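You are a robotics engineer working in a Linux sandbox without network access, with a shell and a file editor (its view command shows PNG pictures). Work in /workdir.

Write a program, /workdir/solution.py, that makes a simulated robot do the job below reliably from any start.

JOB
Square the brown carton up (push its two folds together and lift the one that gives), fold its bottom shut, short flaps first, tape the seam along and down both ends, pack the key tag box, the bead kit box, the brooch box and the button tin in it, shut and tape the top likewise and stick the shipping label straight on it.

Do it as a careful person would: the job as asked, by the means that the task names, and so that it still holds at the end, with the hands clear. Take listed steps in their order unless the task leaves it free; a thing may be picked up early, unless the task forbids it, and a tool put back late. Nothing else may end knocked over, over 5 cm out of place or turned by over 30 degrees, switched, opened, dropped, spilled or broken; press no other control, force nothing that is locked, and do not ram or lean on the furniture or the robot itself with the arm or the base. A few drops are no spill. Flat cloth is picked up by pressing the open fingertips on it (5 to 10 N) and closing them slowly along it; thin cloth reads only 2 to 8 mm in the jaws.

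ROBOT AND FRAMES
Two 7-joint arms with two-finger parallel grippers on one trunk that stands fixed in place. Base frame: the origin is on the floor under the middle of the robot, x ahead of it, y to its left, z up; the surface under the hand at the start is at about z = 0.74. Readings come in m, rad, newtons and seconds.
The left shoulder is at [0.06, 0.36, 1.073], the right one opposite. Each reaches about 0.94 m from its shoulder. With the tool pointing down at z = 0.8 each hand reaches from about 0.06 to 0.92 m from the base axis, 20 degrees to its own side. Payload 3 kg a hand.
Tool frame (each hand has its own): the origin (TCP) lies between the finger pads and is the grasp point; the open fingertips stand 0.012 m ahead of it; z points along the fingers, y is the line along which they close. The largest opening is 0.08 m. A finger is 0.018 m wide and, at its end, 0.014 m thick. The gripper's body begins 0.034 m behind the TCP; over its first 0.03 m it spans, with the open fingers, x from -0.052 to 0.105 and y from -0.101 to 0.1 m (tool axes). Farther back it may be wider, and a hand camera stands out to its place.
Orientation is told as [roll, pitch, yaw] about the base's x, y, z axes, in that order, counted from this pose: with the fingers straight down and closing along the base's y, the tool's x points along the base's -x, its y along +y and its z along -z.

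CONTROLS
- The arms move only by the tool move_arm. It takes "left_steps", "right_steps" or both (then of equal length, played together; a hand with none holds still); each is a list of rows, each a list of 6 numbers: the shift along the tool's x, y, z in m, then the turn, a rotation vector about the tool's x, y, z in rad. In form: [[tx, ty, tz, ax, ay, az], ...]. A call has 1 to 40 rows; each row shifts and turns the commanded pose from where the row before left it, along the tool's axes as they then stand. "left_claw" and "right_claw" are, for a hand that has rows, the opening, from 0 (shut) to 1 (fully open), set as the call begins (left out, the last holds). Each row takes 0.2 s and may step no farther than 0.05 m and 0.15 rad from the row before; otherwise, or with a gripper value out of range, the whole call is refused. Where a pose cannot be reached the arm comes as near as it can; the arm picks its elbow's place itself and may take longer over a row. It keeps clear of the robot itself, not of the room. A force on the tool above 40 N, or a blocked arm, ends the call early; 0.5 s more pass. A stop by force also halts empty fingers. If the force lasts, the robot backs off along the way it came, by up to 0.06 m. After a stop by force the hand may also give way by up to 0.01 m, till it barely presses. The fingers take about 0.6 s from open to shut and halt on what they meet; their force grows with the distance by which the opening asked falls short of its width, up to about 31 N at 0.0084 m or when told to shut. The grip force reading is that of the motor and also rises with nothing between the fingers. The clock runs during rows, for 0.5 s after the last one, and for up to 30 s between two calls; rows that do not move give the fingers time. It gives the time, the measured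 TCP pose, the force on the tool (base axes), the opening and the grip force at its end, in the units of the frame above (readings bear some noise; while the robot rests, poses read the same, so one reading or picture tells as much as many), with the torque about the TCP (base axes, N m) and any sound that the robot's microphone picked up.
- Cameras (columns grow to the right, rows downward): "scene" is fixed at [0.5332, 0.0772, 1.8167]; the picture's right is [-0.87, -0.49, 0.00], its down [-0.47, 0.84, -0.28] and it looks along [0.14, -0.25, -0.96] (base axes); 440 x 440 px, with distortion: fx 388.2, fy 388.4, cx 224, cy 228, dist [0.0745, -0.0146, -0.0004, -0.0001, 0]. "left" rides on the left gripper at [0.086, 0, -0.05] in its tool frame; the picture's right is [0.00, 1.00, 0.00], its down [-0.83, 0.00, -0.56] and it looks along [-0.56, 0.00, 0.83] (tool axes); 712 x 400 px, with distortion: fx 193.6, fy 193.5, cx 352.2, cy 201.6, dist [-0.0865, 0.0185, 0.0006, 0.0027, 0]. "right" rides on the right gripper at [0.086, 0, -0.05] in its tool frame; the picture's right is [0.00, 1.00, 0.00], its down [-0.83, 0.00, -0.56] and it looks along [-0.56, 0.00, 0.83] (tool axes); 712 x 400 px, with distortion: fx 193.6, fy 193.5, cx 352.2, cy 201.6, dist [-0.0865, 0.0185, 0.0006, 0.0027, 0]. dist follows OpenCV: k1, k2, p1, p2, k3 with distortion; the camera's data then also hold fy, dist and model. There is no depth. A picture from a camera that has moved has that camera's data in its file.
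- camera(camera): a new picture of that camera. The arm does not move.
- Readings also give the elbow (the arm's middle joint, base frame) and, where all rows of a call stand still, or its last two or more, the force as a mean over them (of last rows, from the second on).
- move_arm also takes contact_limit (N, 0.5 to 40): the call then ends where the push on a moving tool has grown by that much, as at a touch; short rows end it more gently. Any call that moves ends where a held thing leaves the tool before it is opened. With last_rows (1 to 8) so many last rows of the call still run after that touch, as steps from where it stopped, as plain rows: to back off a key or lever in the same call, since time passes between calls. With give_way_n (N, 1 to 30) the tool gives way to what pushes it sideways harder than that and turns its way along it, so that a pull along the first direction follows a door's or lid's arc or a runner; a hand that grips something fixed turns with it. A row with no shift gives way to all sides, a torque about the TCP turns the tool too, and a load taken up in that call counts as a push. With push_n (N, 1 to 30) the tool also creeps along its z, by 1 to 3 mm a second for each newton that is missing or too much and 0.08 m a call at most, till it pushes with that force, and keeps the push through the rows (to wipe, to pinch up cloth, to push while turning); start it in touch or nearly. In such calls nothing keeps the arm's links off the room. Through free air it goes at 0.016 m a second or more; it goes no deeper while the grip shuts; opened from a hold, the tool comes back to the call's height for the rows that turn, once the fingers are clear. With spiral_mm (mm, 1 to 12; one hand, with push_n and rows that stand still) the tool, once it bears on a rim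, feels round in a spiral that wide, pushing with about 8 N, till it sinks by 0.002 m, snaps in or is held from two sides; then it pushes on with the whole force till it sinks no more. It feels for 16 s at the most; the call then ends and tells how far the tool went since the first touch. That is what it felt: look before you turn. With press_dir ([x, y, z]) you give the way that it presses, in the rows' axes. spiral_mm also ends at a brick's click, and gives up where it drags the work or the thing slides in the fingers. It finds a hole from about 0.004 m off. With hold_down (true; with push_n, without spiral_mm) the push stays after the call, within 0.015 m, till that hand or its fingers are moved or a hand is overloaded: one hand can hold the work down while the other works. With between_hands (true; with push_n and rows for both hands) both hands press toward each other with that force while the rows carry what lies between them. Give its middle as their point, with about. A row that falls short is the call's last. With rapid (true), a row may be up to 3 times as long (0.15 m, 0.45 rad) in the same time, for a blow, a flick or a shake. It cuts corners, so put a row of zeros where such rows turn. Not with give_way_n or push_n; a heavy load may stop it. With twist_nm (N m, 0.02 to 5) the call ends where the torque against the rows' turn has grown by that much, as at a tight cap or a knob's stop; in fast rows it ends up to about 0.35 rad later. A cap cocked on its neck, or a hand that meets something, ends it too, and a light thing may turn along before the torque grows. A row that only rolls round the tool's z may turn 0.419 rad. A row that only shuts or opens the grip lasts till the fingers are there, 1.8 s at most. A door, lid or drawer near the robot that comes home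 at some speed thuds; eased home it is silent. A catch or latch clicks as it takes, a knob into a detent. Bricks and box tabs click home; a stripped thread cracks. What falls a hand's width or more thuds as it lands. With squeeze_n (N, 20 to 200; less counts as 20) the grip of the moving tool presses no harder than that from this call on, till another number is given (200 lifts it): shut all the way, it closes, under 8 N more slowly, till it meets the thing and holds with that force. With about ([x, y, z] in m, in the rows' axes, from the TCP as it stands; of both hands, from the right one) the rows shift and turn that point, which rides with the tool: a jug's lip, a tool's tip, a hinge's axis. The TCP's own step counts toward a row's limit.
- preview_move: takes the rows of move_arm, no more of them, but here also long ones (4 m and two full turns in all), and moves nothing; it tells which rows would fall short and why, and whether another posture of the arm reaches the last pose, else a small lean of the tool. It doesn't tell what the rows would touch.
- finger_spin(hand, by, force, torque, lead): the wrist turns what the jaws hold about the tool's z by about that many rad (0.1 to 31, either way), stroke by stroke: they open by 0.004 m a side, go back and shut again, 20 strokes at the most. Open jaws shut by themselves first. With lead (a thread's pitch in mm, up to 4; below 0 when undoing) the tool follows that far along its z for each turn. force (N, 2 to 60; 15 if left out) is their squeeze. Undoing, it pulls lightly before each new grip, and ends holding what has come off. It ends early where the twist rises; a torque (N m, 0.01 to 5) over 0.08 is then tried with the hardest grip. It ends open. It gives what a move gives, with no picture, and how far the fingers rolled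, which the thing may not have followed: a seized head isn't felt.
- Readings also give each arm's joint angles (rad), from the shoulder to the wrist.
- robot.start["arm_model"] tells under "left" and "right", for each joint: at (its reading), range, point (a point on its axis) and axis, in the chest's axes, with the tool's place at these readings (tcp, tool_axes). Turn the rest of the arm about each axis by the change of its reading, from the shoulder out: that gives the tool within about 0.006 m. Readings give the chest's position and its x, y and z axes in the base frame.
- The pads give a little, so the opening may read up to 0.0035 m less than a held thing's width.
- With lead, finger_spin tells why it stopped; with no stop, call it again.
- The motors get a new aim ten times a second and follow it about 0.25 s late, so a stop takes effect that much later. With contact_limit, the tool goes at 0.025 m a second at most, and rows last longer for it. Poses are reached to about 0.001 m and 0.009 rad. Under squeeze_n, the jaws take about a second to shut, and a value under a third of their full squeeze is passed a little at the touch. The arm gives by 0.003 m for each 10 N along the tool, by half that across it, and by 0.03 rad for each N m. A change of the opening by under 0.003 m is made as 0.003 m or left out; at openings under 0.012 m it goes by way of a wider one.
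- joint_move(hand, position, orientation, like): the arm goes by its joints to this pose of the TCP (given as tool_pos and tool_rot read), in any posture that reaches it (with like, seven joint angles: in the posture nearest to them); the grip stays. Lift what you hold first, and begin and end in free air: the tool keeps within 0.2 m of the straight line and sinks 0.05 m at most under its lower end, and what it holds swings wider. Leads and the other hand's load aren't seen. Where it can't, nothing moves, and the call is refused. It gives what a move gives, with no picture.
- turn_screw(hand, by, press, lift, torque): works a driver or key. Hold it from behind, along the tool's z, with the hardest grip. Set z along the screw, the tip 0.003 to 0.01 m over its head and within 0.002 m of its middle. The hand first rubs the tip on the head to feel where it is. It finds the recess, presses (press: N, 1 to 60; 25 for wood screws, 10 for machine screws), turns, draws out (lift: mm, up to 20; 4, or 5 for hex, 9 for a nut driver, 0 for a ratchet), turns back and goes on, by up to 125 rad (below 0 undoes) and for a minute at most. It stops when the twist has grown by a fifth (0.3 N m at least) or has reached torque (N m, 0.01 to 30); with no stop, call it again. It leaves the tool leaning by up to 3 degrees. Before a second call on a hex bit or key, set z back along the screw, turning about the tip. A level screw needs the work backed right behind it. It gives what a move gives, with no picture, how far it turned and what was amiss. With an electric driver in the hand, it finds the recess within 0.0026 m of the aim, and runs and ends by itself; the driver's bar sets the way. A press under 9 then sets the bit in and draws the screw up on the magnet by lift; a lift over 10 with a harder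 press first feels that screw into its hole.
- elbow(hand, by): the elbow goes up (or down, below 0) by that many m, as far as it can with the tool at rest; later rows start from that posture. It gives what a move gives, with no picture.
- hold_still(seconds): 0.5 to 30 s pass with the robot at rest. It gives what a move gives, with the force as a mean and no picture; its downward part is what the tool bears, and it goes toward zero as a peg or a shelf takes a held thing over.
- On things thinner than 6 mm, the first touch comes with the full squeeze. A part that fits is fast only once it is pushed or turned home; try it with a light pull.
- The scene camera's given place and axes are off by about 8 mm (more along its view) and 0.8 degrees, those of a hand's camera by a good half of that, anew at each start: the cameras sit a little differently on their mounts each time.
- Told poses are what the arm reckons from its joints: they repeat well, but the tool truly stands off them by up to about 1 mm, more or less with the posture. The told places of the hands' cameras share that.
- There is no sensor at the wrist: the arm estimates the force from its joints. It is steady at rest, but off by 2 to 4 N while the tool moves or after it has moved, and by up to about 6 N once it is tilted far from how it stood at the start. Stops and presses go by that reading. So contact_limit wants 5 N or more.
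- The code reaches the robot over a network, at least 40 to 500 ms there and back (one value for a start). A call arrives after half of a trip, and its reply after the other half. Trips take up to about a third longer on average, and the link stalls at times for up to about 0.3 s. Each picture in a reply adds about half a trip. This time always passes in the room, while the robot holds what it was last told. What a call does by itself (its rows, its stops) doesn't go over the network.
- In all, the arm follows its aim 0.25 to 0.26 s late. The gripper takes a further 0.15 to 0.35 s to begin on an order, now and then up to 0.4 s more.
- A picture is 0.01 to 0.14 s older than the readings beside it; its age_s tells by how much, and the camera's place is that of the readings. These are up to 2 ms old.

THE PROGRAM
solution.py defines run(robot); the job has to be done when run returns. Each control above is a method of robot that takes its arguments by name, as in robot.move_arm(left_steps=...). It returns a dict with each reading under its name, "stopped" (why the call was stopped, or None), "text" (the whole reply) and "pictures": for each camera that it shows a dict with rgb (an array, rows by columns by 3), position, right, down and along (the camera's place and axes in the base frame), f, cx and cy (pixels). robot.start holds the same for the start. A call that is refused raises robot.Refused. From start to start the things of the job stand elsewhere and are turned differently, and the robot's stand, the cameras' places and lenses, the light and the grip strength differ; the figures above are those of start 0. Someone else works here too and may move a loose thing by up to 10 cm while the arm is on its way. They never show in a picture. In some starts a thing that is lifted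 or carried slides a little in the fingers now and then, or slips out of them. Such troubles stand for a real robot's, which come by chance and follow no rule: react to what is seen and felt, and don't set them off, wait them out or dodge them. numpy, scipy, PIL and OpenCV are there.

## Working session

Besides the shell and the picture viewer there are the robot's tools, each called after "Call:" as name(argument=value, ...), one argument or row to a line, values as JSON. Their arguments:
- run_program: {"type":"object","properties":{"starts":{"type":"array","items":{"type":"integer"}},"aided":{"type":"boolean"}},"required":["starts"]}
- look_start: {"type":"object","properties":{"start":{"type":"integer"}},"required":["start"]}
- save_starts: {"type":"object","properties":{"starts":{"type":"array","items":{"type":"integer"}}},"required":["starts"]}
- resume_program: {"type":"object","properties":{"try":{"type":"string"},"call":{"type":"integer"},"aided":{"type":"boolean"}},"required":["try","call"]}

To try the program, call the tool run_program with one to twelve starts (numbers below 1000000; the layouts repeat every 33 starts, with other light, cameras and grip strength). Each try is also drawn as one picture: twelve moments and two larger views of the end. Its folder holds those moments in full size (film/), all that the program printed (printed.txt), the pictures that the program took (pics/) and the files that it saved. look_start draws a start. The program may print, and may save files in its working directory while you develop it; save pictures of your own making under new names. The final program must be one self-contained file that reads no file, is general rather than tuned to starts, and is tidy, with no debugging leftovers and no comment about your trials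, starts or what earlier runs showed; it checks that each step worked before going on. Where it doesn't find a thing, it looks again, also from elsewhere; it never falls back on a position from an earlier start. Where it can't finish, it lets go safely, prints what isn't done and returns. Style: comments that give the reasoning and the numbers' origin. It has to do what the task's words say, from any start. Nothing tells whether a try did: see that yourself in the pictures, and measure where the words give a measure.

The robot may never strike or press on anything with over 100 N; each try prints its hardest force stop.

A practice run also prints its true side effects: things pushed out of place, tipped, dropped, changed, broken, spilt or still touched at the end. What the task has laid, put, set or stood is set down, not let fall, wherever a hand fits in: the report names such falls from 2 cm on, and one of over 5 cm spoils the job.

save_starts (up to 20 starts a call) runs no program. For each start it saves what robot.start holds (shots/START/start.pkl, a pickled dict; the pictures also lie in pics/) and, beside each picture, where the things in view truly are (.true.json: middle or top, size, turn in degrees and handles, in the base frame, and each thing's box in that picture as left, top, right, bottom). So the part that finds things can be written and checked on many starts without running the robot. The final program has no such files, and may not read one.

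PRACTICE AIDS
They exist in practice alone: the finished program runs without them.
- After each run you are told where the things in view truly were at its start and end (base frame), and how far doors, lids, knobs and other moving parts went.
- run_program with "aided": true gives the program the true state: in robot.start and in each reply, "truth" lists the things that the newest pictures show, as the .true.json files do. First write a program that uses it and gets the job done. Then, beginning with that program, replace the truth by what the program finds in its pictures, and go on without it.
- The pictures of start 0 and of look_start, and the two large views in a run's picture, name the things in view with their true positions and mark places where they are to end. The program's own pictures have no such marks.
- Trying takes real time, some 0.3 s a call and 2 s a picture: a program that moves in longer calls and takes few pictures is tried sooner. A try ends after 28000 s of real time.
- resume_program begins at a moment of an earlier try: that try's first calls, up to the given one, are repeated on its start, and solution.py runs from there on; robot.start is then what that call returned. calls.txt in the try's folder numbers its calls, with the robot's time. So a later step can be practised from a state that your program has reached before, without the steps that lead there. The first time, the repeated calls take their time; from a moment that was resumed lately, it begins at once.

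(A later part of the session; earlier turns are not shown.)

```bash
cd /workdir && wc -l src/*.py dev/*.py && cat mk.sh && cat src/e_job.py
```

```text
   133 src/a_geom.py
   226 src/b_arm.py
   243 src/c_poses.py
   348 src/d_eyes.py
   694 src/e_job.py
    24 dev/aik.py
    23 dev/cam.py
   160 dev/core.py
   110 dev/drive.py
    17 dev/e1.py
    23 dev/e10.py
    26 dev/e11.py
    18 dev/e12.py
    19 dev/e13.py
    13 dev/e14.py
    21 dev/e15.py
    27 dev/e16.py
    21 dev/e17.py
     9 dev/e18.py
    21 dev/e19.py
    36 dev/e2.py
    13 dev/e20.py
    16 dev/e21.py
    15 dev/e22.py
     9 dev/e23.py
    19 dev/e24.py
     8 dev/e25.py
     8 dev/e26.py
    32 dev/e3.py
    28 dev/e4.py
    36 dev/e5.py
    16 dev/e6.py
    34 dev/e7.py
    17 dev/e8.py
    42 dev/e9.py
    41 dev/hooks.py
    27 dev/kin.py
    36 dev/lib0.py
   249 dev/ph.py
    57 dev/plan.py
    26 dev/q1.py
    17 dev/q2.py
    10 dev/q3.py
    14 dev/trace.py
    40 dev/x1.py
    40 dev/x2.py
     8 dev/x3.py
    34 dev/x4.py
    28 dev/x5.py
     8 dev/x6.py
    16 dev/x7.py
    15 dev/x8.py
  3171 total
#!/bin/bash
# mk.sh [last step] [run_dir step] [extra dev file]: builds a development solution.py
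cd /workdir
python3 - "$@" <<'PY'
import sys,glob,base64,zlib,pickle,ast
a=sys.argv[1:]; last=int(a[0]) if a else 99; state=''
if len(a)>2:
    f=glob.glob('runs/%s*/state_%02d.pkl'%(a[1],int(a[2])))[0]; raw=open(f,'rb').read(); state=base64.b64encode(zlib.compress(raw)).decode()
    print('resume',f.split('/')[1],'call',pickle.loads(raw)['n'])
s=''.join(open(f).read() for f in sorted(glob.glob('src/*.py'))+['dev/hooks.py','dev/drive.py']+a[3:])+'LAST=%d\nSTATE=%r\n'%(last,state)
ast.parse(s); open('solution.py','w').write(s)
PY


# ---------------------------------------------------------------- the job

# The hand's body just fits between the short flaps, so the goods go in a row across the middle, two high.
# For each: the grasp's offset and lean, which let the camera clear the near rim, then its y and its height.
PACKING = (('bead kit box', 0.029, 8, 0.03, 0.032), ('brooch box', 0, 12, -0.046, 0.035),
           ('key tag box', 0.029, 8, 0.031, 0.056), ('button tin', 0, 12, -0.045, 0.054))


class Job:
    """The steps of the job. Each goes on from the state that it finds, so that it can be tried again."""

    def __init__(self, robot):
        self.robot, self.arms = robot, Arms(robot)
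        self.mounts = {hand: np.zeros(6) for hand in HANDS}
        self.views = {hand: View(hand, robot.start['pictures'][hand], self.mounts) for hand in HANDS}      # the newest
        self.site = vec(0.62, -0.11)        # where both arms have most freedom for all that is done to the carton
        self.box, self.bottom = None, 0     # its frame, and how far the lower flaps are folded in
        self.flaps, self.expected = np.zeros(4), []     # the upper flaps' angles as last seen, and as they may be now
        self.gun_astray, self.gun_way = None, None      # where it has fallen, and its way back while it is held

    def steps(self):
        return (('looking at the table', self.survey), ('making room', self.make_room),
                ('squaring the carton up', self.square_up), ('standing it bottom up', self.stand_up),
                ('folding the bottom', self.fold), ('taping the bottom', self.tape),
                ('turning it over', self.turn_over), ('packing', self.pack), ('folding the top', self.fold),
                ('taping the top', self.tape), ('labelling', self.stick_label))

    def attempt(self, name, step):
        """Tries a step till it works, six times at the most. Gives whether it did."""
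        for again in range(6):
            try:
                if again and self.box is not None:
                    self.measure_box()
                step()
                return True
            except Trouble as trouble:
                print('Trouble in %s: %s' % (name, trouble))
                self.let_go()
        return False

    def let_go(self):
        """Puts down what the hands hold, and draws them back from what they touch."""
        arms = self.arms
        with suppress(Trouble):
            if self.gun_way is not None and arms.width('right') > 0.015:
                arms.move({'right': raised(arms.measured('right'), 0.08)}, step=0.01)
                self.put_gun()
            elif arms.now['left_gripper_force'] > 10 and arms.width('left') > 0.03:
                self.set_down([raised(arms.aim['left'], TABLE + 0.015 - arms.aim['left'][2, 3])])
        self.gun_way = None
        for hand in HANDS:
            if arms.aim[hand][2, 3] < SAFE_HEIGHT - 0.01:
                with suppress(Trouble):
                    arms.grip({hand: arms.width(hand) + 0.014})
                with suppress(Trouble):
                    back = backed(arms.aim[hand], 0.03)
                    arms.move({hand: [back, raised(back, 0.06)]}, step=0.01)

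    # ------------------------------------------------------------ looking and feeling

    def picture(self, hand):
        picture = self.robot.camera(camera=hand)['pictures'][hand]
        self.views[hand] = View(hand, picture, self.mounts, self.views[hand].table)
        return self.views[hand]

    def look(self, poses):
        self.arms.prepare_all({hand: [T] * 2 for hand, T in poses.items()}, self.site)
        self.arms.move(poses, opening={hand: 0.08 for hand in poses})
        return [self.picture(hand) for hand in poses]

    def retire(self, hand):
        """Takes a hand out of the other one's way, to where its camera still has the site in view."""
        watching = shifted(view_pose(vec(*self.site, ON_FLAPS), 55 * OUTWARD[hand]), (-0.08, -0.28 * OUTWARD[hand], 0))
        if distance(self.arms.aim[hand], watching) > 0.01:
            self.arms.prepare(hand, [watching] * 2)
            self.arms.grip({hand: 0.08})

    def seek(self, name, find, hands, near, round_by=0.):
        """Looks for a thing where it was last seen, and then from farther off and from other sides."""
        for azimuths, away in (((-55, 55 + round_by), 0.42), ((-40, 40), 0.56), ((-95, 95), 0.5)):
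            found = find(self.look({hand: view_pose(near[:3, 3], azimuths[HANDS.index(hand)], away) for hand in hands}))
            if found is not None:
                return found
        raise Trouble('the %s is not to be seen' % name)

    def approach(self, name, find, place, plan, avoid=()):
        """Brings the hands to the first poses of the paths plan(place), which are over the thing, and looks at
        it again from there. If it has been moved, begins anew. Gives the thing's place."""
        for _ in range(4):
            paths = plan(place)
            self.arms.prepare_all(paths, self.site, avoid)
            self.arms.move({hand: path[0] for hand, path in paths.items()}, opening={hand: 0.08 for hand in paths})
            seen = find([self.picture(hand) for hand in paths])
            if seen is not None and distance(seen, place) < 0.012 and angle_between(seen, place) < 8:
                return seen
            place = self.seek(name, find, list(paths), place) if seen is None else seen
        raise Trouble('the %s does not stay in place' % name)

    def feel(self, hand, direction, force, give, reach):
        """Goes on in that direction till the hand pushes with `force`; `give` is how far it yields to a newton."""
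        self.arms.move({hand: self.arms.aim[hand]}, dwell=1)
        free, gone = self.arms.force(hand), 0.
        for _ in range(20):
            missing = force - (free - self.arms.force(hand)) @ direction
            if abs(missing) < 1.5:
                return gone
            step = min(missing * give, 0.004)
            gone += step
            if gone > reach:
                break
            self.arms.move({hand: shifted(self.arms.aim[hand], step * direction)}, dwell=2)
        raise Trouble('the %s hand feels nothing where the carton should be' % hand)

    def expect(self, flaps, angle):
        """Notes the angle at which those upper flaps are to rest after what is about to be done."""
        self.expected = [np.where([flap in flaps for flap in FLAPS], angle, self.flaps)]

    def see_box(self, views):
        def on_its_side(floor, skew):
            return rolled(raised(floor, CARD / 2 + (SIDE - CARD / 2) * cosd(skew)), 90)
        if self.box[2, 2] < 0.5:
            found = find_carton(views, on_its_side, level(*self.box[:2, 3], TABLE, heading(self.box[:3, 0])),
                                [np.zeros(4)], [self.bottom] * 4)
            if found is None:
                return None
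            if abs(found[1]) > 20:
                raise Trouble('the carton does not stay square')
            self.box = on_its_side(found[0], 0)
        else:
            found = find_carton(views, lambda box, skew: box, self.box, self.expected + [self.flaps], [self.bottom] * 4)
            if found is None:
                return None
            self.box, self.flaps, self.expected = found[0], found[2], []
        return self.box

    def measure_box(self, hands=HANDS):
        """The box is light and yields a little to every touch. A hand that is not named looks on from where it is.
        The right hand goes round with the box, to keep its end in view."""
        def find(views):
            return self.see_box(views + [self.picture(hand) for hand in HANDS if hand not in hands])
        round_by = np.clip(heading(self.box[:3, 0]) - WORK_YAW, 0, 35)
        return self.seek('carton', find, hands, raised(self.box, 0.02), round_by)

    def see_flat(self, views):
        return find_flat(views, self.table)

    def survey(self):
        """Finds the things. The flat carton, seen from three sides by each hand, also shows how the cameras sit."""
        views = list(self.views.values())
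        for x, away in ((0.65, 0.46), (0.58, 0.56)):
            for y, azimuth in ((0.3, 0), (0.05, 50), (0, 100)):
                views += self.look({hand: view_pose(vec(x, -0.15 - y * OUTWARD[hand], TABLE), azimuth * OUTWARD[hand], away)
                                    for hand in HANDS})
            for hand in HANDS:
                self.mounts[hand] = np.r_[camera_shift([view for view in views if view.hand == hand]), 0, 0, 0]
            self.table = find_table(views)
            self.flat = find_flat(views, self.table, calibrate=True)
            self.goods = {name: find_good(views, self.table, name) for name in GOODS}
            self.gun, self.label = find_gun(views, self.table), find_label(views, self.table)
            things = {'flat carton': self.flat, 'tape gun': self.gun, 'label': self.label, **self.goods}
            missing = [name for name, place in things.items() if place is None]
            if not missing:
                break
        else:
            raise Trouble('not to be seen: ' + ', '.join(missing))
        columns = self.table[:, (GRID[0, :, 1] > -0.35) & (GRID[0, :, 1] < 0)]
        self.front = GRID[0, 0, 0] + CELL * np.median(columns.argmax(0))
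        self.leaflet = find_leaflet(views, self.table)
        self.arms.fixtures = self.fixtures()

    # ------------------------------------------------------------ making room

    def fixtures(self):
        """What has to stay where it is, as boxes: the feeder, the gun and the leaflet."""
        return [(self.label @ pose((0.014, 0, -0.04)), (0.071, 0.06, 0.04)),
                (self.gun @ pose((0.066, 0, 0)), (0.087, 0.0625, GUN_MIDDLE)),
                (self.gun @ pose((-0.0865, -0.0165, 0)), (0.0665, 0.012, 0.015))] + self.leaflet

    def others(self, name):
        return self.fixtures() + [(place, GOODS[other][1]) for other, place in self.goods.items() if other != name]

    def make_room(self):
        work = work_points()

        def drawback(site):
            # The carton must stand on the table, and the left hand reaches 0.77 m with the fingers down.
            lack = (self.front + 0.095 - site[0], np.linalg.norm(site - SHOULDER['left'][:2]) - 0.77,
                    0.012 - clearance(work + (*site, 0), self.fixtures()))
            return 10 * np.maximum(lack, 0).sum() + np.linalg.norm(site - self.site)
        self.site = min((vec(x, y) for x in sweep(0.5, 0.7, 0.01) for y in sweep(-0.22, 0.02, 0.01)), key=drawback)
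        for _ in range(10):
            way = self.flat_way(self.flat)
            needed = np.vstack([work + (*self.site, 0)] + [flat_points(T) for T in densify(way, 0.03, 10)])
            in_the_way = [name for name, place in self.goods.items()
                          if clearance(needed, [(place, GOODS[name][1])]) < 0.02]
            if in_the_way:
                self.retire('right')
                self.put_aside(max(in_the_way, key=lambda name: self.grasps(name)[0][0]), needed)
            elif distance(self.flat, way[-1]) > 0.015 or angle_between(self.flat, way[-1]) > 6:
                self.drag()
            else:
                return
        raise Trouble('the flat carton does not come to its place')

    def flat_way(self, flat):
        """The shortest way to the site that keeps off the fixtures; it is turned at one place on the way."""
        def drawback(way):
            lack = [0.015 - clearance(flat_points(T), self.fixtures()) for T in densify(way, 0.04, 15)]
            return 10 * np.maximum(lack, 0).sum() + sum(map(distance, way, way[1:]))
        places = [flat[:2, 3], self.site] + [(x, y) for x in self.front + sweep(0.09, 0.27, 0.03)
                                             for y in sweep(-0.28, 0, 0.035)]
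        return min(([flat, level(*place, TABLE, heading(flat[:3, 0])), level(*place, TABLE, WORK_YAW),
                     level(*self.site, TABLE, WORK_YAW)] for place in places), key=drawback)

    def drag(self):
        """Both hands press on the flat carton with 10 N and take it along: they grip it better than the table."""
        def plan(flat):
            way = self.flat_way(flat)
            yaw = heading(flat[:3, 0])
            by = wrap(WORK_YAW - yaw)
            first = np.clip(np.mean(DRAG_RANGE) - by / 2, *DRAG_RANGE)
            last = np.clip(first + by, *DRAG_RANGE)
            # Where the left hand would have to stretch, both go toward it, as far as they stay on the carton.
            stretch = (SHOULDER['left'] - at(level(*flat[:3, 3], first), (-0.11, 0, 0))) * (1, 1, 0)
            room = np.maximum(vec(0.165, 0.105, 0) - 0.11 * np.abs(turn(UP, first - yaw)[:, 0]), 0)
            aside = np.clip(max(0, np.linalg.norm(stretch) - 0.7) * unit(stretch) @ flat[:3, :3], -room, room)
            frames = [level(*(T[:3, 3] + turn(UP, yaw + now - first) @ aside), now)
                      for T, now in zip(way, (first, first, last, last))]
            frames = densify(frames if abs(last - first - by) < 1 else frames[:3], 0.05, 6)
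            return {hand: [drag_pose(hand, frames[0], 0.11, 0.1), drag_pose(hand, frames[0], 0.11, 0.012)]
                    + [drag_pose(hand, T, 0.11, -0.004) for T in frames] + [drag_pose(hand, frames[-1], 0.11, 0.05)]
                    for hand in HANDS}
        paths = plan(self.approach('flat carton', self.see_flat, self.flat, plan))
< truncated lines 302-496 >
...flap][0] else 0.05})
        move({'right': path[0]}, step=0.01)
        # A flap that has been bent the other way needs time to take the new bend.
        move({'right': path[1:]}, step=0.012, dwell=20 * (abs(first) > 8))
        move({'right': [flap_pose(self.box, flap, angle) for angle in (78, 66, 54, 42, 30)]}, step=0.02)

    def crease(self, flap):
        """Bends a short flap far into the box and pinches its crease, so that it stays down under the long ones."""
        def on_face(angles):
            # The inner finger presses, first with its outer edge and then with its inner one; the other passes the wall.
            return {'right': [flap_pose(self.box, flap, angle, *((0.042, 0.036) if angle <= 90 else (0.028, 0.022)))
                              for angle in angles]}
        move = self.arms.move
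        move(on_face([30]), opening={'right': 0.044})
        move(on_face([*sweep(36, 90, 9), 100, 110, 120]), step=0.012)
        if self.arms.force('right')[2] > 20:
            raise Trouble('a finger has come down on the rim')
        with suppress(Slipped):     # the flap passes between the fingers, which feels like a thing that is lost
            move({'right': raised(flap_pose(self.box, flap, 90, 0.0033), -0.0165)}, opening={'right': 0.012})
        self.robot.hold_still(seconds=5)
        move(on_face([120]), opening={'right': 0.044}, dwell=1)
        move(on_face([100, 80, 60]), step=0.02)

    def spin(self, by):
        """Slides the box round between both hands. They take it by its ends or its sides, as their range allows."""
        for _ in range(6):
            if abs(by) < 4:
                return
            yaw = heading(self.box[:3, 0])
            first = wrap(yaw - np.mean(SPIN_RANGE) + 5 * np.sign(by), 90) + np.mean(SPIN_RANGE) - 5 * np.sign(by)
            reach = SIDE if round((first - yaw) / 90) % 2 else END
            part = np.clip(first + by, *SPIN_RANGE) - first
            way = [level(*(self.box[:2, 3] + share * (self.site - self.box[:2, 3])), self.box[2, 3], first + share * part)
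                   for share in sweep(0, 1, 6 / abs(part))]

            def both(frames, beyond, height=0.):
                return {hand: [raised(spin_pose(hand, frame, reach + beyond), height) for frame in frames] for hand in HANDS}
            self.arms.prepare_all({hand: both(way[:1], 0.04, 0.1)[hand] + both(way, 0)[hand] for hand in HANDS}, self.site)
            self.arms.move(both(way[:1], 0.01, 0.07), opening={hand: 0.06 for hand in HANDS})
            self.arms.move(both(way[:1], 0.01), step=0.012)
            self.arms.move(both(way[:1], -0.005), step=0.005)
            self.arms.move(both(way, -0.005), step=0.02, spin=6)
            self.arms.move(both(way[-1:], 0.01), step=0.01)
            self.arms.move(both(way[-1:], 0.015, 0.07), step=0.015)
            # The box's x stays toward the right hand, so a half turn swaps the flaps' names.
            self.box = level(*way[-1][:3, 3], wrap(yaw + part + 90, 180) - 90)
            if abs(wrap(yaw + part + 90)) > 90:
                self.flaps = self.flaps[[1, 0, 3, 2]]
            by -= part + wrap(heading(self.measure_box()[:3, 0]) - yaw - part, 180)
        raise Trouble('the carton does not turn')

    # ------------------------------------------------------------ tape

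    def tape(self):
        """The wrist can't take the gun round both corners, so each half is taped from its own end, overlapping."""
        if self.gun_astray is not None:
            self.take_gun(lambda gun: [[raised(T, 0.22) @ GUN_GRIP for T in (gun, self.gun)]])
            self.put_gun()
        for tries in count():
            bare = [hand for hand in HANDS if not taped(self.views[hand], self.box, OUTWARD[hand])]
            if not bare:
                return
            if tries == 3:
                raise Trouble('the tape does not hold')
            self.spin(TAPE_YAW - heading(self.box[:3, 0]) - 180 * ('right' not in bare))
            self.arms.prepare('right', [raised(self.gun, 0.17) @ GUN_GRIP, self.gun @ GUN_GRIP])
            self.arms.prepare('left', [hold_pose(self.box, 0.08), hold_pose(self.box, 0)])
            self.arms.move({'left': hold_pose(self.box, 0.07)}, opening={'left': 0.08})
            self.arms.move({'left': hold_pose(self.box, -0.007)}, step=0.008)
            self.take_gun(self.ways_to_tape)
            self.expect(FLAPS, 90)
            self.run_tape()
            self.put_gun()
            self.arms.move({'left': hold_pose(self.box, 0.07)}, step=0.015)
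            self.retire('left')
            self.measure_box(['right'])

    def ways_to_tape(self, gun):
        """The gun is lifted, swung round over free table and tipped on its edge on the way to the box."""
        work = tape_way(self.box)
        ways = [[raised(gun, 0.27), level(0.7, -0.45, 1.08, heading(gun[:3, 0]) + by),
                 raised(work[0], max(0, 1.05 - (work[0] @ GUN_GRIP)[2, 3]))] for by in (-70, 0, 60)]
        return [[T @ GUN_GRIP for T in way + work + way[::-1]] for way in ways]

    def take_gun(self, ways):
        """Takes the gun up and goes the first part, up to three poses, of the easiest of ways(gun)."""
        chosen = []

        def plan(gun):
            tool = gun @ GUN_GRIP
            paths = [[raised(tool, 0.17), tool] + way + [self.gun @ GUN_GRIP] for way in ways(gun)]
            chosen[:] = paths[self.arms.easiest('right', paths)]
            return {'right': chosen}
        gun = self.approach('tape gun', lambda views: find_gun(views, self.table),
                            self.gun if self.gun_astray is None else self.gun_astray, plan)
        if self.gun_astray is None and distance(gun, self.gun) > 0.02:
            self.gun = gun      # someone has given it another place
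        tool, way = gun @ GUN_GRIP, chosen[2:-1]
        self.arms.move({'right': raised(tool, 0.06)}, opening={'right': 0.05})
        self.arms.move({'right': tool}, step=0.012)
        self.gun_astray = gun
        self.arms.grip({'right': 0}, squeeze_n=200)
        if abs(self.arms.width('right') - 0.022) > 0.004:
            raise Trouble('the tape gun is not in the hand')
        self.gun_way = way[-3:] if len(way) > 3 else way[-1:]
        self.arms.move({'right': raised(tool, 0.03)}, step=0.01)
        self.arms.move({'right': way[:3]}, step=0.03, spin=6)

    def run_tape(self):
        way, along, move = [gun @ GUN_GRIP for gun in tape_way(self.box)], self.box[:3, 0], self.arms.move
        move({'right': way[:2]}, step=0.02)
        self.feel('right', -along, 7, 0.0007, 0.03)
        move({'right': raised(self.arms.aim['right'], 0.047)}, step=0.005)
        move({'right': way[2:5]}, step=0.012, spin=5)
        self.feel('right', -UP, 8, 0.0004, 0.02)
        move({'right': shifted(self.arms.aim['right'], -along * (END + 0.003))}, step=0.008)
        move({'right': [raised(self.arms.aim['right'], 0.02), way[-1]]}, step=0.015)

    def put_gun(self):
        tool = self.gun @ GUN_GRIP
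        self.arms.move({'right': self.gun_way}, step=0.03, spin=6)
        self.arms.move({'right': raised(tool, 0.015)}, step=0.02)
        self.arms.move({'right': raised(tool, -0.002)}, step=0.004, contact_limit=8)
        self.arms.grip({'right': 0.05})
        self.gun_astray = self.gun_way = None
        self.arms.move({'right': raised(tool, 0.15)}, step=0.02)

    # ------------------------------------------------------------ packing

    def bend_near_flap(self, there, back, opening):
        """The left hand takes the near flap along one path and lets it go along the other, while the right
        hand holds the box by pressing on the right flap's edge."""
        move, brace = self.arms.move, [brace_pose(self.box, height) for height in (0.03, 0.004)]
        self.retire('left')
        self.arms.prepare('right', brace)
        move({'right': brace}, opening={'right': 0.07}, step=0.02)
        self.feel('right', -UP, 20, 0.0004, 0.022)
        self.arms.prepare('left', there + back)
        move({'left': there[0]}, opening={'left': opening}, step=0.03)
        move({'left': there[1:]}, step=0.007, dwell=25)
        move({'left': back}, step=0.015)
        self.retire('left')
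        move({'right': brace_pose(self.box, 0.04)}, step=0.015)
        self.measure_box()

    def pack(self):
        if self.goods and self.flaps[3] > -55:
            # Bent to 125 degrees outward, the near flap rests about 70 degrees open.
            out = [opening_pose(self.box, angle) for angle in sweep(self.flaps[3], -125, 7)]
            back = [opening_pose(self.box, angle) for angle in sweep(-125, -75, 7)]
            self.expect(['near'], -72)
            self.bend_near_flap([raised(out[0], 0.025)] + out, back + [raised(back[-1], 0.05)], 0.04)
            if self.flaps[3] > -55:
                raise Trouble('the near flap does not stay open')
        if self.goods:
            self.look_into_box()
        for name, *how in PACKING:
            if name in self.goods:
                self.put_in(name, *how)
                self.look_into_box()
                if name in self.goods:
                    raise Trouble('the %s is not in the box' % name)
        if self.flaps[3] < -35:
            angles = sweep(self.flaps[3] - 30, 10, 10)
            under = raising_pose(self.box, angles[0], 0.11)
            self.expect(['near'], -17)
            self.bend_near_flap([raised(under, 0.12), under] + [raising_pose(self.box, angle) for angle in angles],
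                                [raising_pose(self.box, angle) for angle in sweep(10, -40, 10)]
                                + [raising_pose(self.box, -40, 0.13)], 0)
            if self.flaps[3] < -35:
                raise Trouble('the near flap does not stay up')

    def look_into_box(self):
        """Strikes off the goods that lie in the box."""
        self.retire('right')
        views = self.look({'left': view_pose(self.box[:3, 3], -55, 0.3, 0)}) + [self.picture('right')]
        if self.see_box(views) is None:
            raise Trouble('the carton is not in its place')
        self.goods = {name: place for name, place in self.goods.items() if not in_box(views[0], self.box, name)}

    def put_in(self, name, offset, lean, y, height):
        def way_in(grasp):
            # It goes down 0.015 m short of the far wall, whose flap stands upright, and on till it touches.
            short = min(y, 0.012)
            tools = [packing_pose(self.box, *place) for place in
                     ((short, 0.24), (short, 0.2), (short, height + 0.004), (y, height), (y, 0.016))]
            spins = range(0, 360, 30 if name == 'button tin' else 180)
            return [min((tool @ level(0, 0, 0, spin) @ grasp for spin in spins), key=lambda T: T[:3, 0] @ self.box[:3, 1])
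                    for tool in tools]
        way, move = way_in(self.pick(name, [(offset, 0.012, lean, 0)], way_in)), self.arms.move
        move({'left': [raised(self.arms.aim['left'], way[0][2, 3] - self.arms.aim['left'][2, 3])] + way[:2]}, step=0.03)
        move({'left': raised(way[2], 0.03)}, step=0.015)
        self.set_down(way[2:])
        free = raised(self.arms.aim['left'], 0.015)
        move({'left': [free, raised(way[2], free[2, 3] - way[2][2, 3]), way[1]]}, step=0.015)

    # ------------------------------------------------------------ the label

    def clear_feeder(self):
        """Turns the box for the label, and slides it out of the way of the hand that takes that off the feeder."""
        needed = np.vstack([at(T, hand_points(0.05)) for slant in SLANTS for T in peel_path(self.label, slant)[:4]])

        def drawback(site):
            box = level(*site, ON_BOTTOM, LABEL_YAW)
            moved = np.vstack([block(T, 0, (END, SIDE, TOP)) for T in densify([self.box, box])]
                              + [at(spin_pose(hand, box, END + 0.01), hand_points(0.06)) for hand in HANDS])
            lack = (self.front + 0.095 - site[0], 0.015 - clearance(needed, [(box, (END, SIDE, TOP))]),
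                    0.012 - clearance(moved, self.fixtures()))
            return 10 * np.maximum(lack, 0).sum() + np.linalg.norm(site - (0.59, -0.15))
        self.site = min((vec(x, y) for x in sweep(0.5, 0.66, 0.02) for y in sweep(-0.28, 0.06, 0.02)), key=drawback)
        self.spin(LABEL_YAW - heading(self.box[:3, 0]))

    def stick_label(self):
        if self.label is not None:
            self.clear_feeder()
            self.lay_label()
        self.retire('left')
        self.measure_box(['right'])
        goal = self.box @ LABEL_GOAL
        label = find_stuck_label(list(self.views.values()), goal)
        self.retire('right')
        if label is None or distance(label, goal) > 0.02 or angle_between(label, goal) > 6:
            raise Trouble('the label does not lie straight on the box')

    def lay_label(self):
        goal, avoid, chosen = self.box @ LABEL_GOAL, [(self.box, (END, SIDE, TOP))], []

        def plan(label):
            paths = [peel_path(label, slant) + lay_path(goal, slant) for slant in SLANTS]
            best = self.arms.easiest('left', paths, avoid, enough=0.3)
            chosen.append(SLANTS[best])
            return {'left': paths[best]}
        self.retire('right')
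        self.label = self.approach('label', lambda views: find_label(views, self.table), self.label, plan, avoid)
        move, peel, lay = self.arms.move, peel_path(self.label, chosen[-1]), lay_path(goal, chosen[-1])
        move({'left': peel[:2]}, opening={'left': 0.05}, step=0.02)
        move({'left': peel[2:4]}, step=0.006)
        self.arms.grip({'left': 0}, squeeze_n=200)
        move({'left': peel[4:]}, step=0.006)
        if on_feeder(self.picture('left'), self.label):
            raise Trouble('the label has stayed on the feeder')
        self.label = None
        move({'left': lay[:2]}, step=0.02)
        move({'left': lay[2:-2]}, step=0.005)
        # The right hand holds the label down while the left one draws its fingers off, and then presses it all on.
        self.arms.prepare('right', [rub_pose(goal, 0.16, 0.06), rub_pose(goal, 0.04, 0)], hand_boxes(lay[-3:]))
        move({'right': rub_pose(goal, 0.16, 0.06)}, opening={'right': 0.04})
        move({'right': [rub_pose(goal, 0.04, 0.03), rub_pose(goal, 0.04, 0.005)]}, step=0.012)
        height = 0.005 - self.feel('right', -UP, 7, 0.0004, 0.02)
        self.arms.grip({'left': 0.012})
        move({'left': lay[-2]}, step=0.004)
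        move({'left': lay[-1]}, step=0.015)
        self.retire('left')
        presses = [rub_pose(goal, x, z) for x in sweep(0.02, -0.048, 0.018) for z in (0.012, height, height, 0.012)]
        move({'right': [rub_pose(goal, 0.04, 0.012)] + presses}, step=0.006)


def run(robot):
    job = Job(robot)
    steps = job.steps()
    for number, (name, step) in enumerate(steps):
        if not job.attempt(name, step):
            print('Not done: %s.' % ', '.join(name for name, _ in steps[number:]))
            return
    print('The carton is packed, taped and labelled.')
```

```bash
cd /workdir && sed -n 228,432p src/e_job.py
```

```text
            aside = np.clip(max(0, np.linalg.norm(stretch) - 0.7) * unit(stretch) @ flat[:3, :3], -room, room)
            frames = [level(*(T[:3, 3] + turn(UP, yaw + now - first) @ aside), now)
                      for T, now in zip(way, (first, first, last, last))]
            frames = densify(frames if abs(last - first - by) < 1 else frames[:3], 0.05, 6)
            return {hand: [drag_pose(hand, frames[0], 0.11, 0.1), drag_pose(hand, frames[0], 0.11, 0.012)]
                    + [drag_pose(hand, T, 0.11, -0.004) for T in frames] + [drag_pose(hand, frames[-1], 0.11, 0.05)]
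                    for hand in HANDS}
        paths = plan(self.approach('flat carton', self.see_flat, self.flat, plan))
        self.arms.move({hand: path[1] for hand, path in paths.items()}, opening={hand: 0 for hand in HANDS}, step=0.02)
        self.arms.move({hand: path[2] for hand, path in paths.items()}, step=0.005)
        self.flat = level(*self.site, TABLE, WORK_YAW)
        self.arms.move({hand: path[3:] for hand, path in paths.items()}, step=0.015, spin=5)
        self.flat = self.seek('flat carton', self.see_flat, HANDS, self.flat)

    def grasps(self, name, choices=None):
        """Grasps on one of the goods, best first, each with its merit: room round the hand, and plainness."""
        half, rated = GOODS[name][1], []
        spins = range(0, 360, 30 if name == 'button tin' else 180)
        offsets = (0, 0.02, -0.02) if half[0] > 0.04 else (0,)
        choices = choices or [(offset, depth, lean, tilt) for offset in offsets for depth in (0.018, 0.012)
                              for lean in (0, 20, -20) for tilt in (0, 12, -12, 22, -22)]
        things = self.others(name) + ([] if self.flat is None else [(self.flat, (0.187, 0.126, 0.008))])
        points = hand_points(2 * half[1] + 0.016)
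        for spin in spins:
            for offset, depth, lean, tilt in choices:
                grasp = grasp_pose(name, spin, offset, depth, lean, tilt)
                tool = self.goods[name] @ grasp
                room = min(clearance(at(tool, points), things), at(tool, points)[:, 2].min() - TABLE, 0.008)
                awkward = abs(lean) / 20 + abs(tilt) / 8 + abs(offset) / 0.02 + abs(depth - 0.018) / 0.01 + tool[0, 0]
                rated.append((room - 0.0007 * awkward, grasp))
        return sorted(rated, key=lambda entry: -entry[0])

    def pick(self, name, choices, onward):
        """Takes one of the goods up with the left hand; onward(grasp) is the path that follows. Gives the grasp."""
        width, chosen = 2 * GOODS[name][1][1], []

        def find(views):
            found = find_good(views, self.table, name)
            if found is None:
                return None
            # Of the turns in which the thing looks the same, keep the one that it was known by.
            spin = wrap(heading(found[:3, 0]) - heading(self.goods[name][:3, 0]), 180) * (name != 'button tin')
            return level(*found[:3, 3], heading(self.goods[name][:3, 0]) + spin)

        def plan(place):
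            self.goods[name] = place
            for _, grasp in self.grasps(name, choices)[:40]:
                path = [raised(place @ grasp, 0.075), place @ grasp, raised(place @ grasp, 0.075)] + onward(grasp)
                if self.arms.ease('left', path) > 0.1:
                    chosen.append(grasp)
                    return {'left': path}
            raise Trouble('the %s is out of reach' % name)

        self.goods[name] = self.approach(name, find, self.goods[name], plan)
        tool = self.goods[name] @ chosen[-1]
        self.arms.move({'left': raised(tool, 0.03)}, opening={'left': width + 0.016}, step=0.02)
        self.arms.move({'left': tool}, step=0.008)
        self.arms.grip({'left': 0}, squeeze_n=20)
        if abs(self.arms.width('left') - width) > 0.006:
            raise Slipped('the %s is not in the hand' % name)
        self.arms.move({'left': raised(tool, 0.06)}, step=0.015)
        return chosen[-1]

    def put_aside(self, name, needed):
        """Sets one of the goods down at the nearest free place outside the room that the work needs."""
        half, others = GOODS[name][1], self.others(name)
        around = np.array([(x, y, 0) for x in sweep(-0.045, 0.045, 0.015) for y in sweep(-0.045, 0.045, 0.015)])

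        def drawback(place):
            good = level(*place, TABLE + half[2], 0)
            cell = tuple(np.round((place + (0, 0.07) - GRID[0, 0]) / CELL).astype(int))
            lack = (0.035 - clearance(needed, [(good, half)]), 0.015 - clearance(at(good, around), others),
                    0.012 - clearance(at(good @ grasp_pose(name, 0, 0, 0.012), hand_points(0.08)), others),
                    0.1 * (not self.table[cell]))
            return 30 * np.maximum(lack, 0).sum() + np.linalg.norm(place - self.goods[name][:2, 3])
        place = min((vec(x, y) for x in sweep(self.front + 0.06, 0.78, 0.02) for y in sweep(0.1, 0.44, 0.02)), key=drawback)

        def goal(grasp):
            return min((level(*place, TABLE + half[2], yaw) for yaw in range(0, 360, 30 if name == 'button tin' else 180)),
                       key=lambda good: (good @ grasp)[0, 0])

        grasp = self.pick(name, None, lambda grasp: [raised(goal(grasp) @ grasp, 0.06), goal(grasp) @ grasp])
        # It is carried low, in case it slips, unless that takes it too near to the feeder.
        way = [raised(T, 0.06) for T in (self.goods[name], goal(grasp))]
        if min(clearance(np.vstack([block(T, 0, half), at(T @ grasp, hand_points(0.08))]), others)
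               for T in densify(way)) < 0.015:
            way = [raised(T, 0.05) for T in way]
        self.arms.move({'left': [T @ grasp for T in way] + [raised(goal(grasp) @ grasp, 0.012)]}, step=0.03)
        self.set_down([raised(goal(grasp) @ grasp, -0.003)])
        self.goods[name] = goal(grasp)
        self.arms.move({'left': raised(self.arms.aim['left'], 0.06)}, step=0.02)

    def set_down(self, path):
        self.arms.move({'left': path}, step=0.003, contact_limit=6)
        self.arms.grip({'left': self.arms.width('left') + 0.014})

    # ------------------------------------------------------------ the carton

    def square_up(self):
        if self.flat is None:
            return

        def plan(flat):
            stages = [fold_poses(flat, angle, 0.003) for angle in range(0, 136, 5)]
            return {hand: [raised(fold_poses(flat, 0, -0.012)[hand], 0.1)] + together(stages)[hand][:number]
                    for hand, number in (('left', 22), ('right', 28))}
        flat = self.approach('flat carton', self.see_flat, self.flat, plan)
        move, across = self.arms.move, flat[:3, 0]

        def lifted(press):
            poses = fold_poses(flat, 0, press)
            return {**poses, 'left': shifted(poses['left'], UP * 0.04 + across * 0.002)}

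        def opened(angle, rise=0.):
            return fold_poses(flat, angle, np.interp(angle, (14, 35), (0.009, 0.004)), rise)

        def right_alone(angles, press, down):
            return {'right': [fold_poses(flat, angle, press, down=down)['right'] for angle in angles]}

        move({hand: raised(T, 0.03) for hand, T in fold_poses(flat, 0, -0.012).items()},
             opening={hand: 0.04 for hand in HANDS}, step=0.02)
        move(fold_poses(flat, 0, -0.012), step=0.012)
        move(fold_poses(flat, 0, 0.007), step=0.004)
        # Lifting the left fold by 0.04 m while the folds are pushed together makes the tube spring open.
        move(lifted(0.007), step=0.006)
        # The arms give way, so 0.012 m on each side are about 25 N. Near its dead centre the tube needs time.
        move(lifted(0.012), step=0.001, dwell=12)
        move(together([opened(14, 10), opened(18, 5), opened(22)]), step=0.004)
        move(together([opened(angle) for angle in range(25, 71, 5)]), step=0.01, spin=3)
        move(together([fold_poses(flat, angle, 0.006, down=0.003) for angle in range(75, 106, 5)]), step=0.006)
        # The creases spring back, so the right hand goes on alone to 137 degrees; then the tube rests square.
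        move(right_alone([105], 0.006, 0.005), step=0.003)
        left = self.arms.aim['left']
        move({'left': [shifted(left, 0.02 * (UP - across)), shifted(left, 0.15 * UP - 0.13 * across)]}, step=0.02)
        move(right_alone(range(110, 131, 5), 0.002, 0.005), step=0.008)
        move(right_alone((135, 137), 0.002, 0.004), step=0.004)
        move(right_alone(range(130, 79, -5), 0, 0.003), step=0.012)
        self.flat, self.box = None, rolled(raised(flat, SIDE), 90)
        move({'right': shifted(self.arms.aim['right'], 0.03 * across + 0.06 * UP)}, step=0.01)
        self.measure_box()

    def roll(self, box, goal, along):
        """Clamps the box by its ends, gives it a quarter turn in the air and sets it down at `goal`."""
        paths = {}
        for hand in HANDS:
            choices = roll_paths(hand, box, goal, along)
            paths[hand] = choices[self.arms.easiest(hand, choices)]
        self.arms.prepare_all(paths, self.site)

        def go(part, **options):
            self.arms.move({hand: path[part] for hand, path in paths.items()}, **options)
        go(0, opening={hand: 0.035 for hand in HANDS})
        go(1, step=0.006)
        go(slice(2, -2), step=0.02, spin=5)
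        go(slice(-2, None), step=0.008)
        self.arms.move({hand: shifted(path[-1], 0.15 * UP + 0.02 * OUTWARD[hand] * goal[:3, 0])
                        for hand, path in paths.items()})

    def stand_up(self):
        if self.box[2, 2] < 0.5:
            goal = level(*self.site, ON_FLAPS, WORK_YAW)
            self.roll(self.box, goal, 0.02)
            self.box = goal
            self.measure_box()

    def turn_over(self):
        if not self.bottom:
            self.spin(WORK_YAW - heading(self.box[:3, 0]))
            goal = rolled(level(*self.site, TABLE + SIDE, WORK_YAW), 90)
            self.roll(rolled(self.box, 180), raised(goal, 0.002), -0.02)
            self.box, self.bottom, self.flaps = goal, 90, np.zeros(4)
            self.measure_box()
        if self.box[2, 2] < 0.5:
            goal = level(*self.site, ON_BOTTOM, WORK_YAW)
            self.roll(self.box, raised(goal, 0.003), 0.035)
            self.box = goal
            self.measure_box()

    def fold(self):
        self.retire('left')
        for number, flap in enumerate(FLAPS):
            # The short flaps must lie under the long ones, and those must be alike, or pressing them shifts the box.
            rest, least = (88, 72) if FLAPS[flap][0] else (45, 36)
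            for tries in count():
                if self.flaps[number] >= least:
                    break
                if tries == 3:
                    raise Trouble('the %s flap does not stay down' % flap)
                self.arms.prepare('right', [flap_pose(self.box, flap, angle) for angle in (0, 45, 90, 0)])
                self.expect([flap], 45)
                self.stroke(flap)
                if FLAPS[flap][0]:
                    self.crease(flap)
                    self.flaps[number] = rest       # it lies within the box's outline now
                    self.expect([flap], 0)
                self.measure_box(['right'])

    def stroke(self, flap):
        """Presses on a flap's edge and takes it round till it lies level. It springs half of the way back."""
        first = self.flaps[list(FLAPS).index(flap)]
        path = [flap_pose(self.box, flap, angle) for angle in sweep(first, 90, 6)]
        move, over = self.arms.move, raised(path[0], 0.02)
        move({'right': over}, opening={'right': 0 if FLAPS[flap][0] else 0.05})
        move({'right': path[0]}, step=0.01)
        # A flap that has been bent the other way needs time to take the new bend.
```

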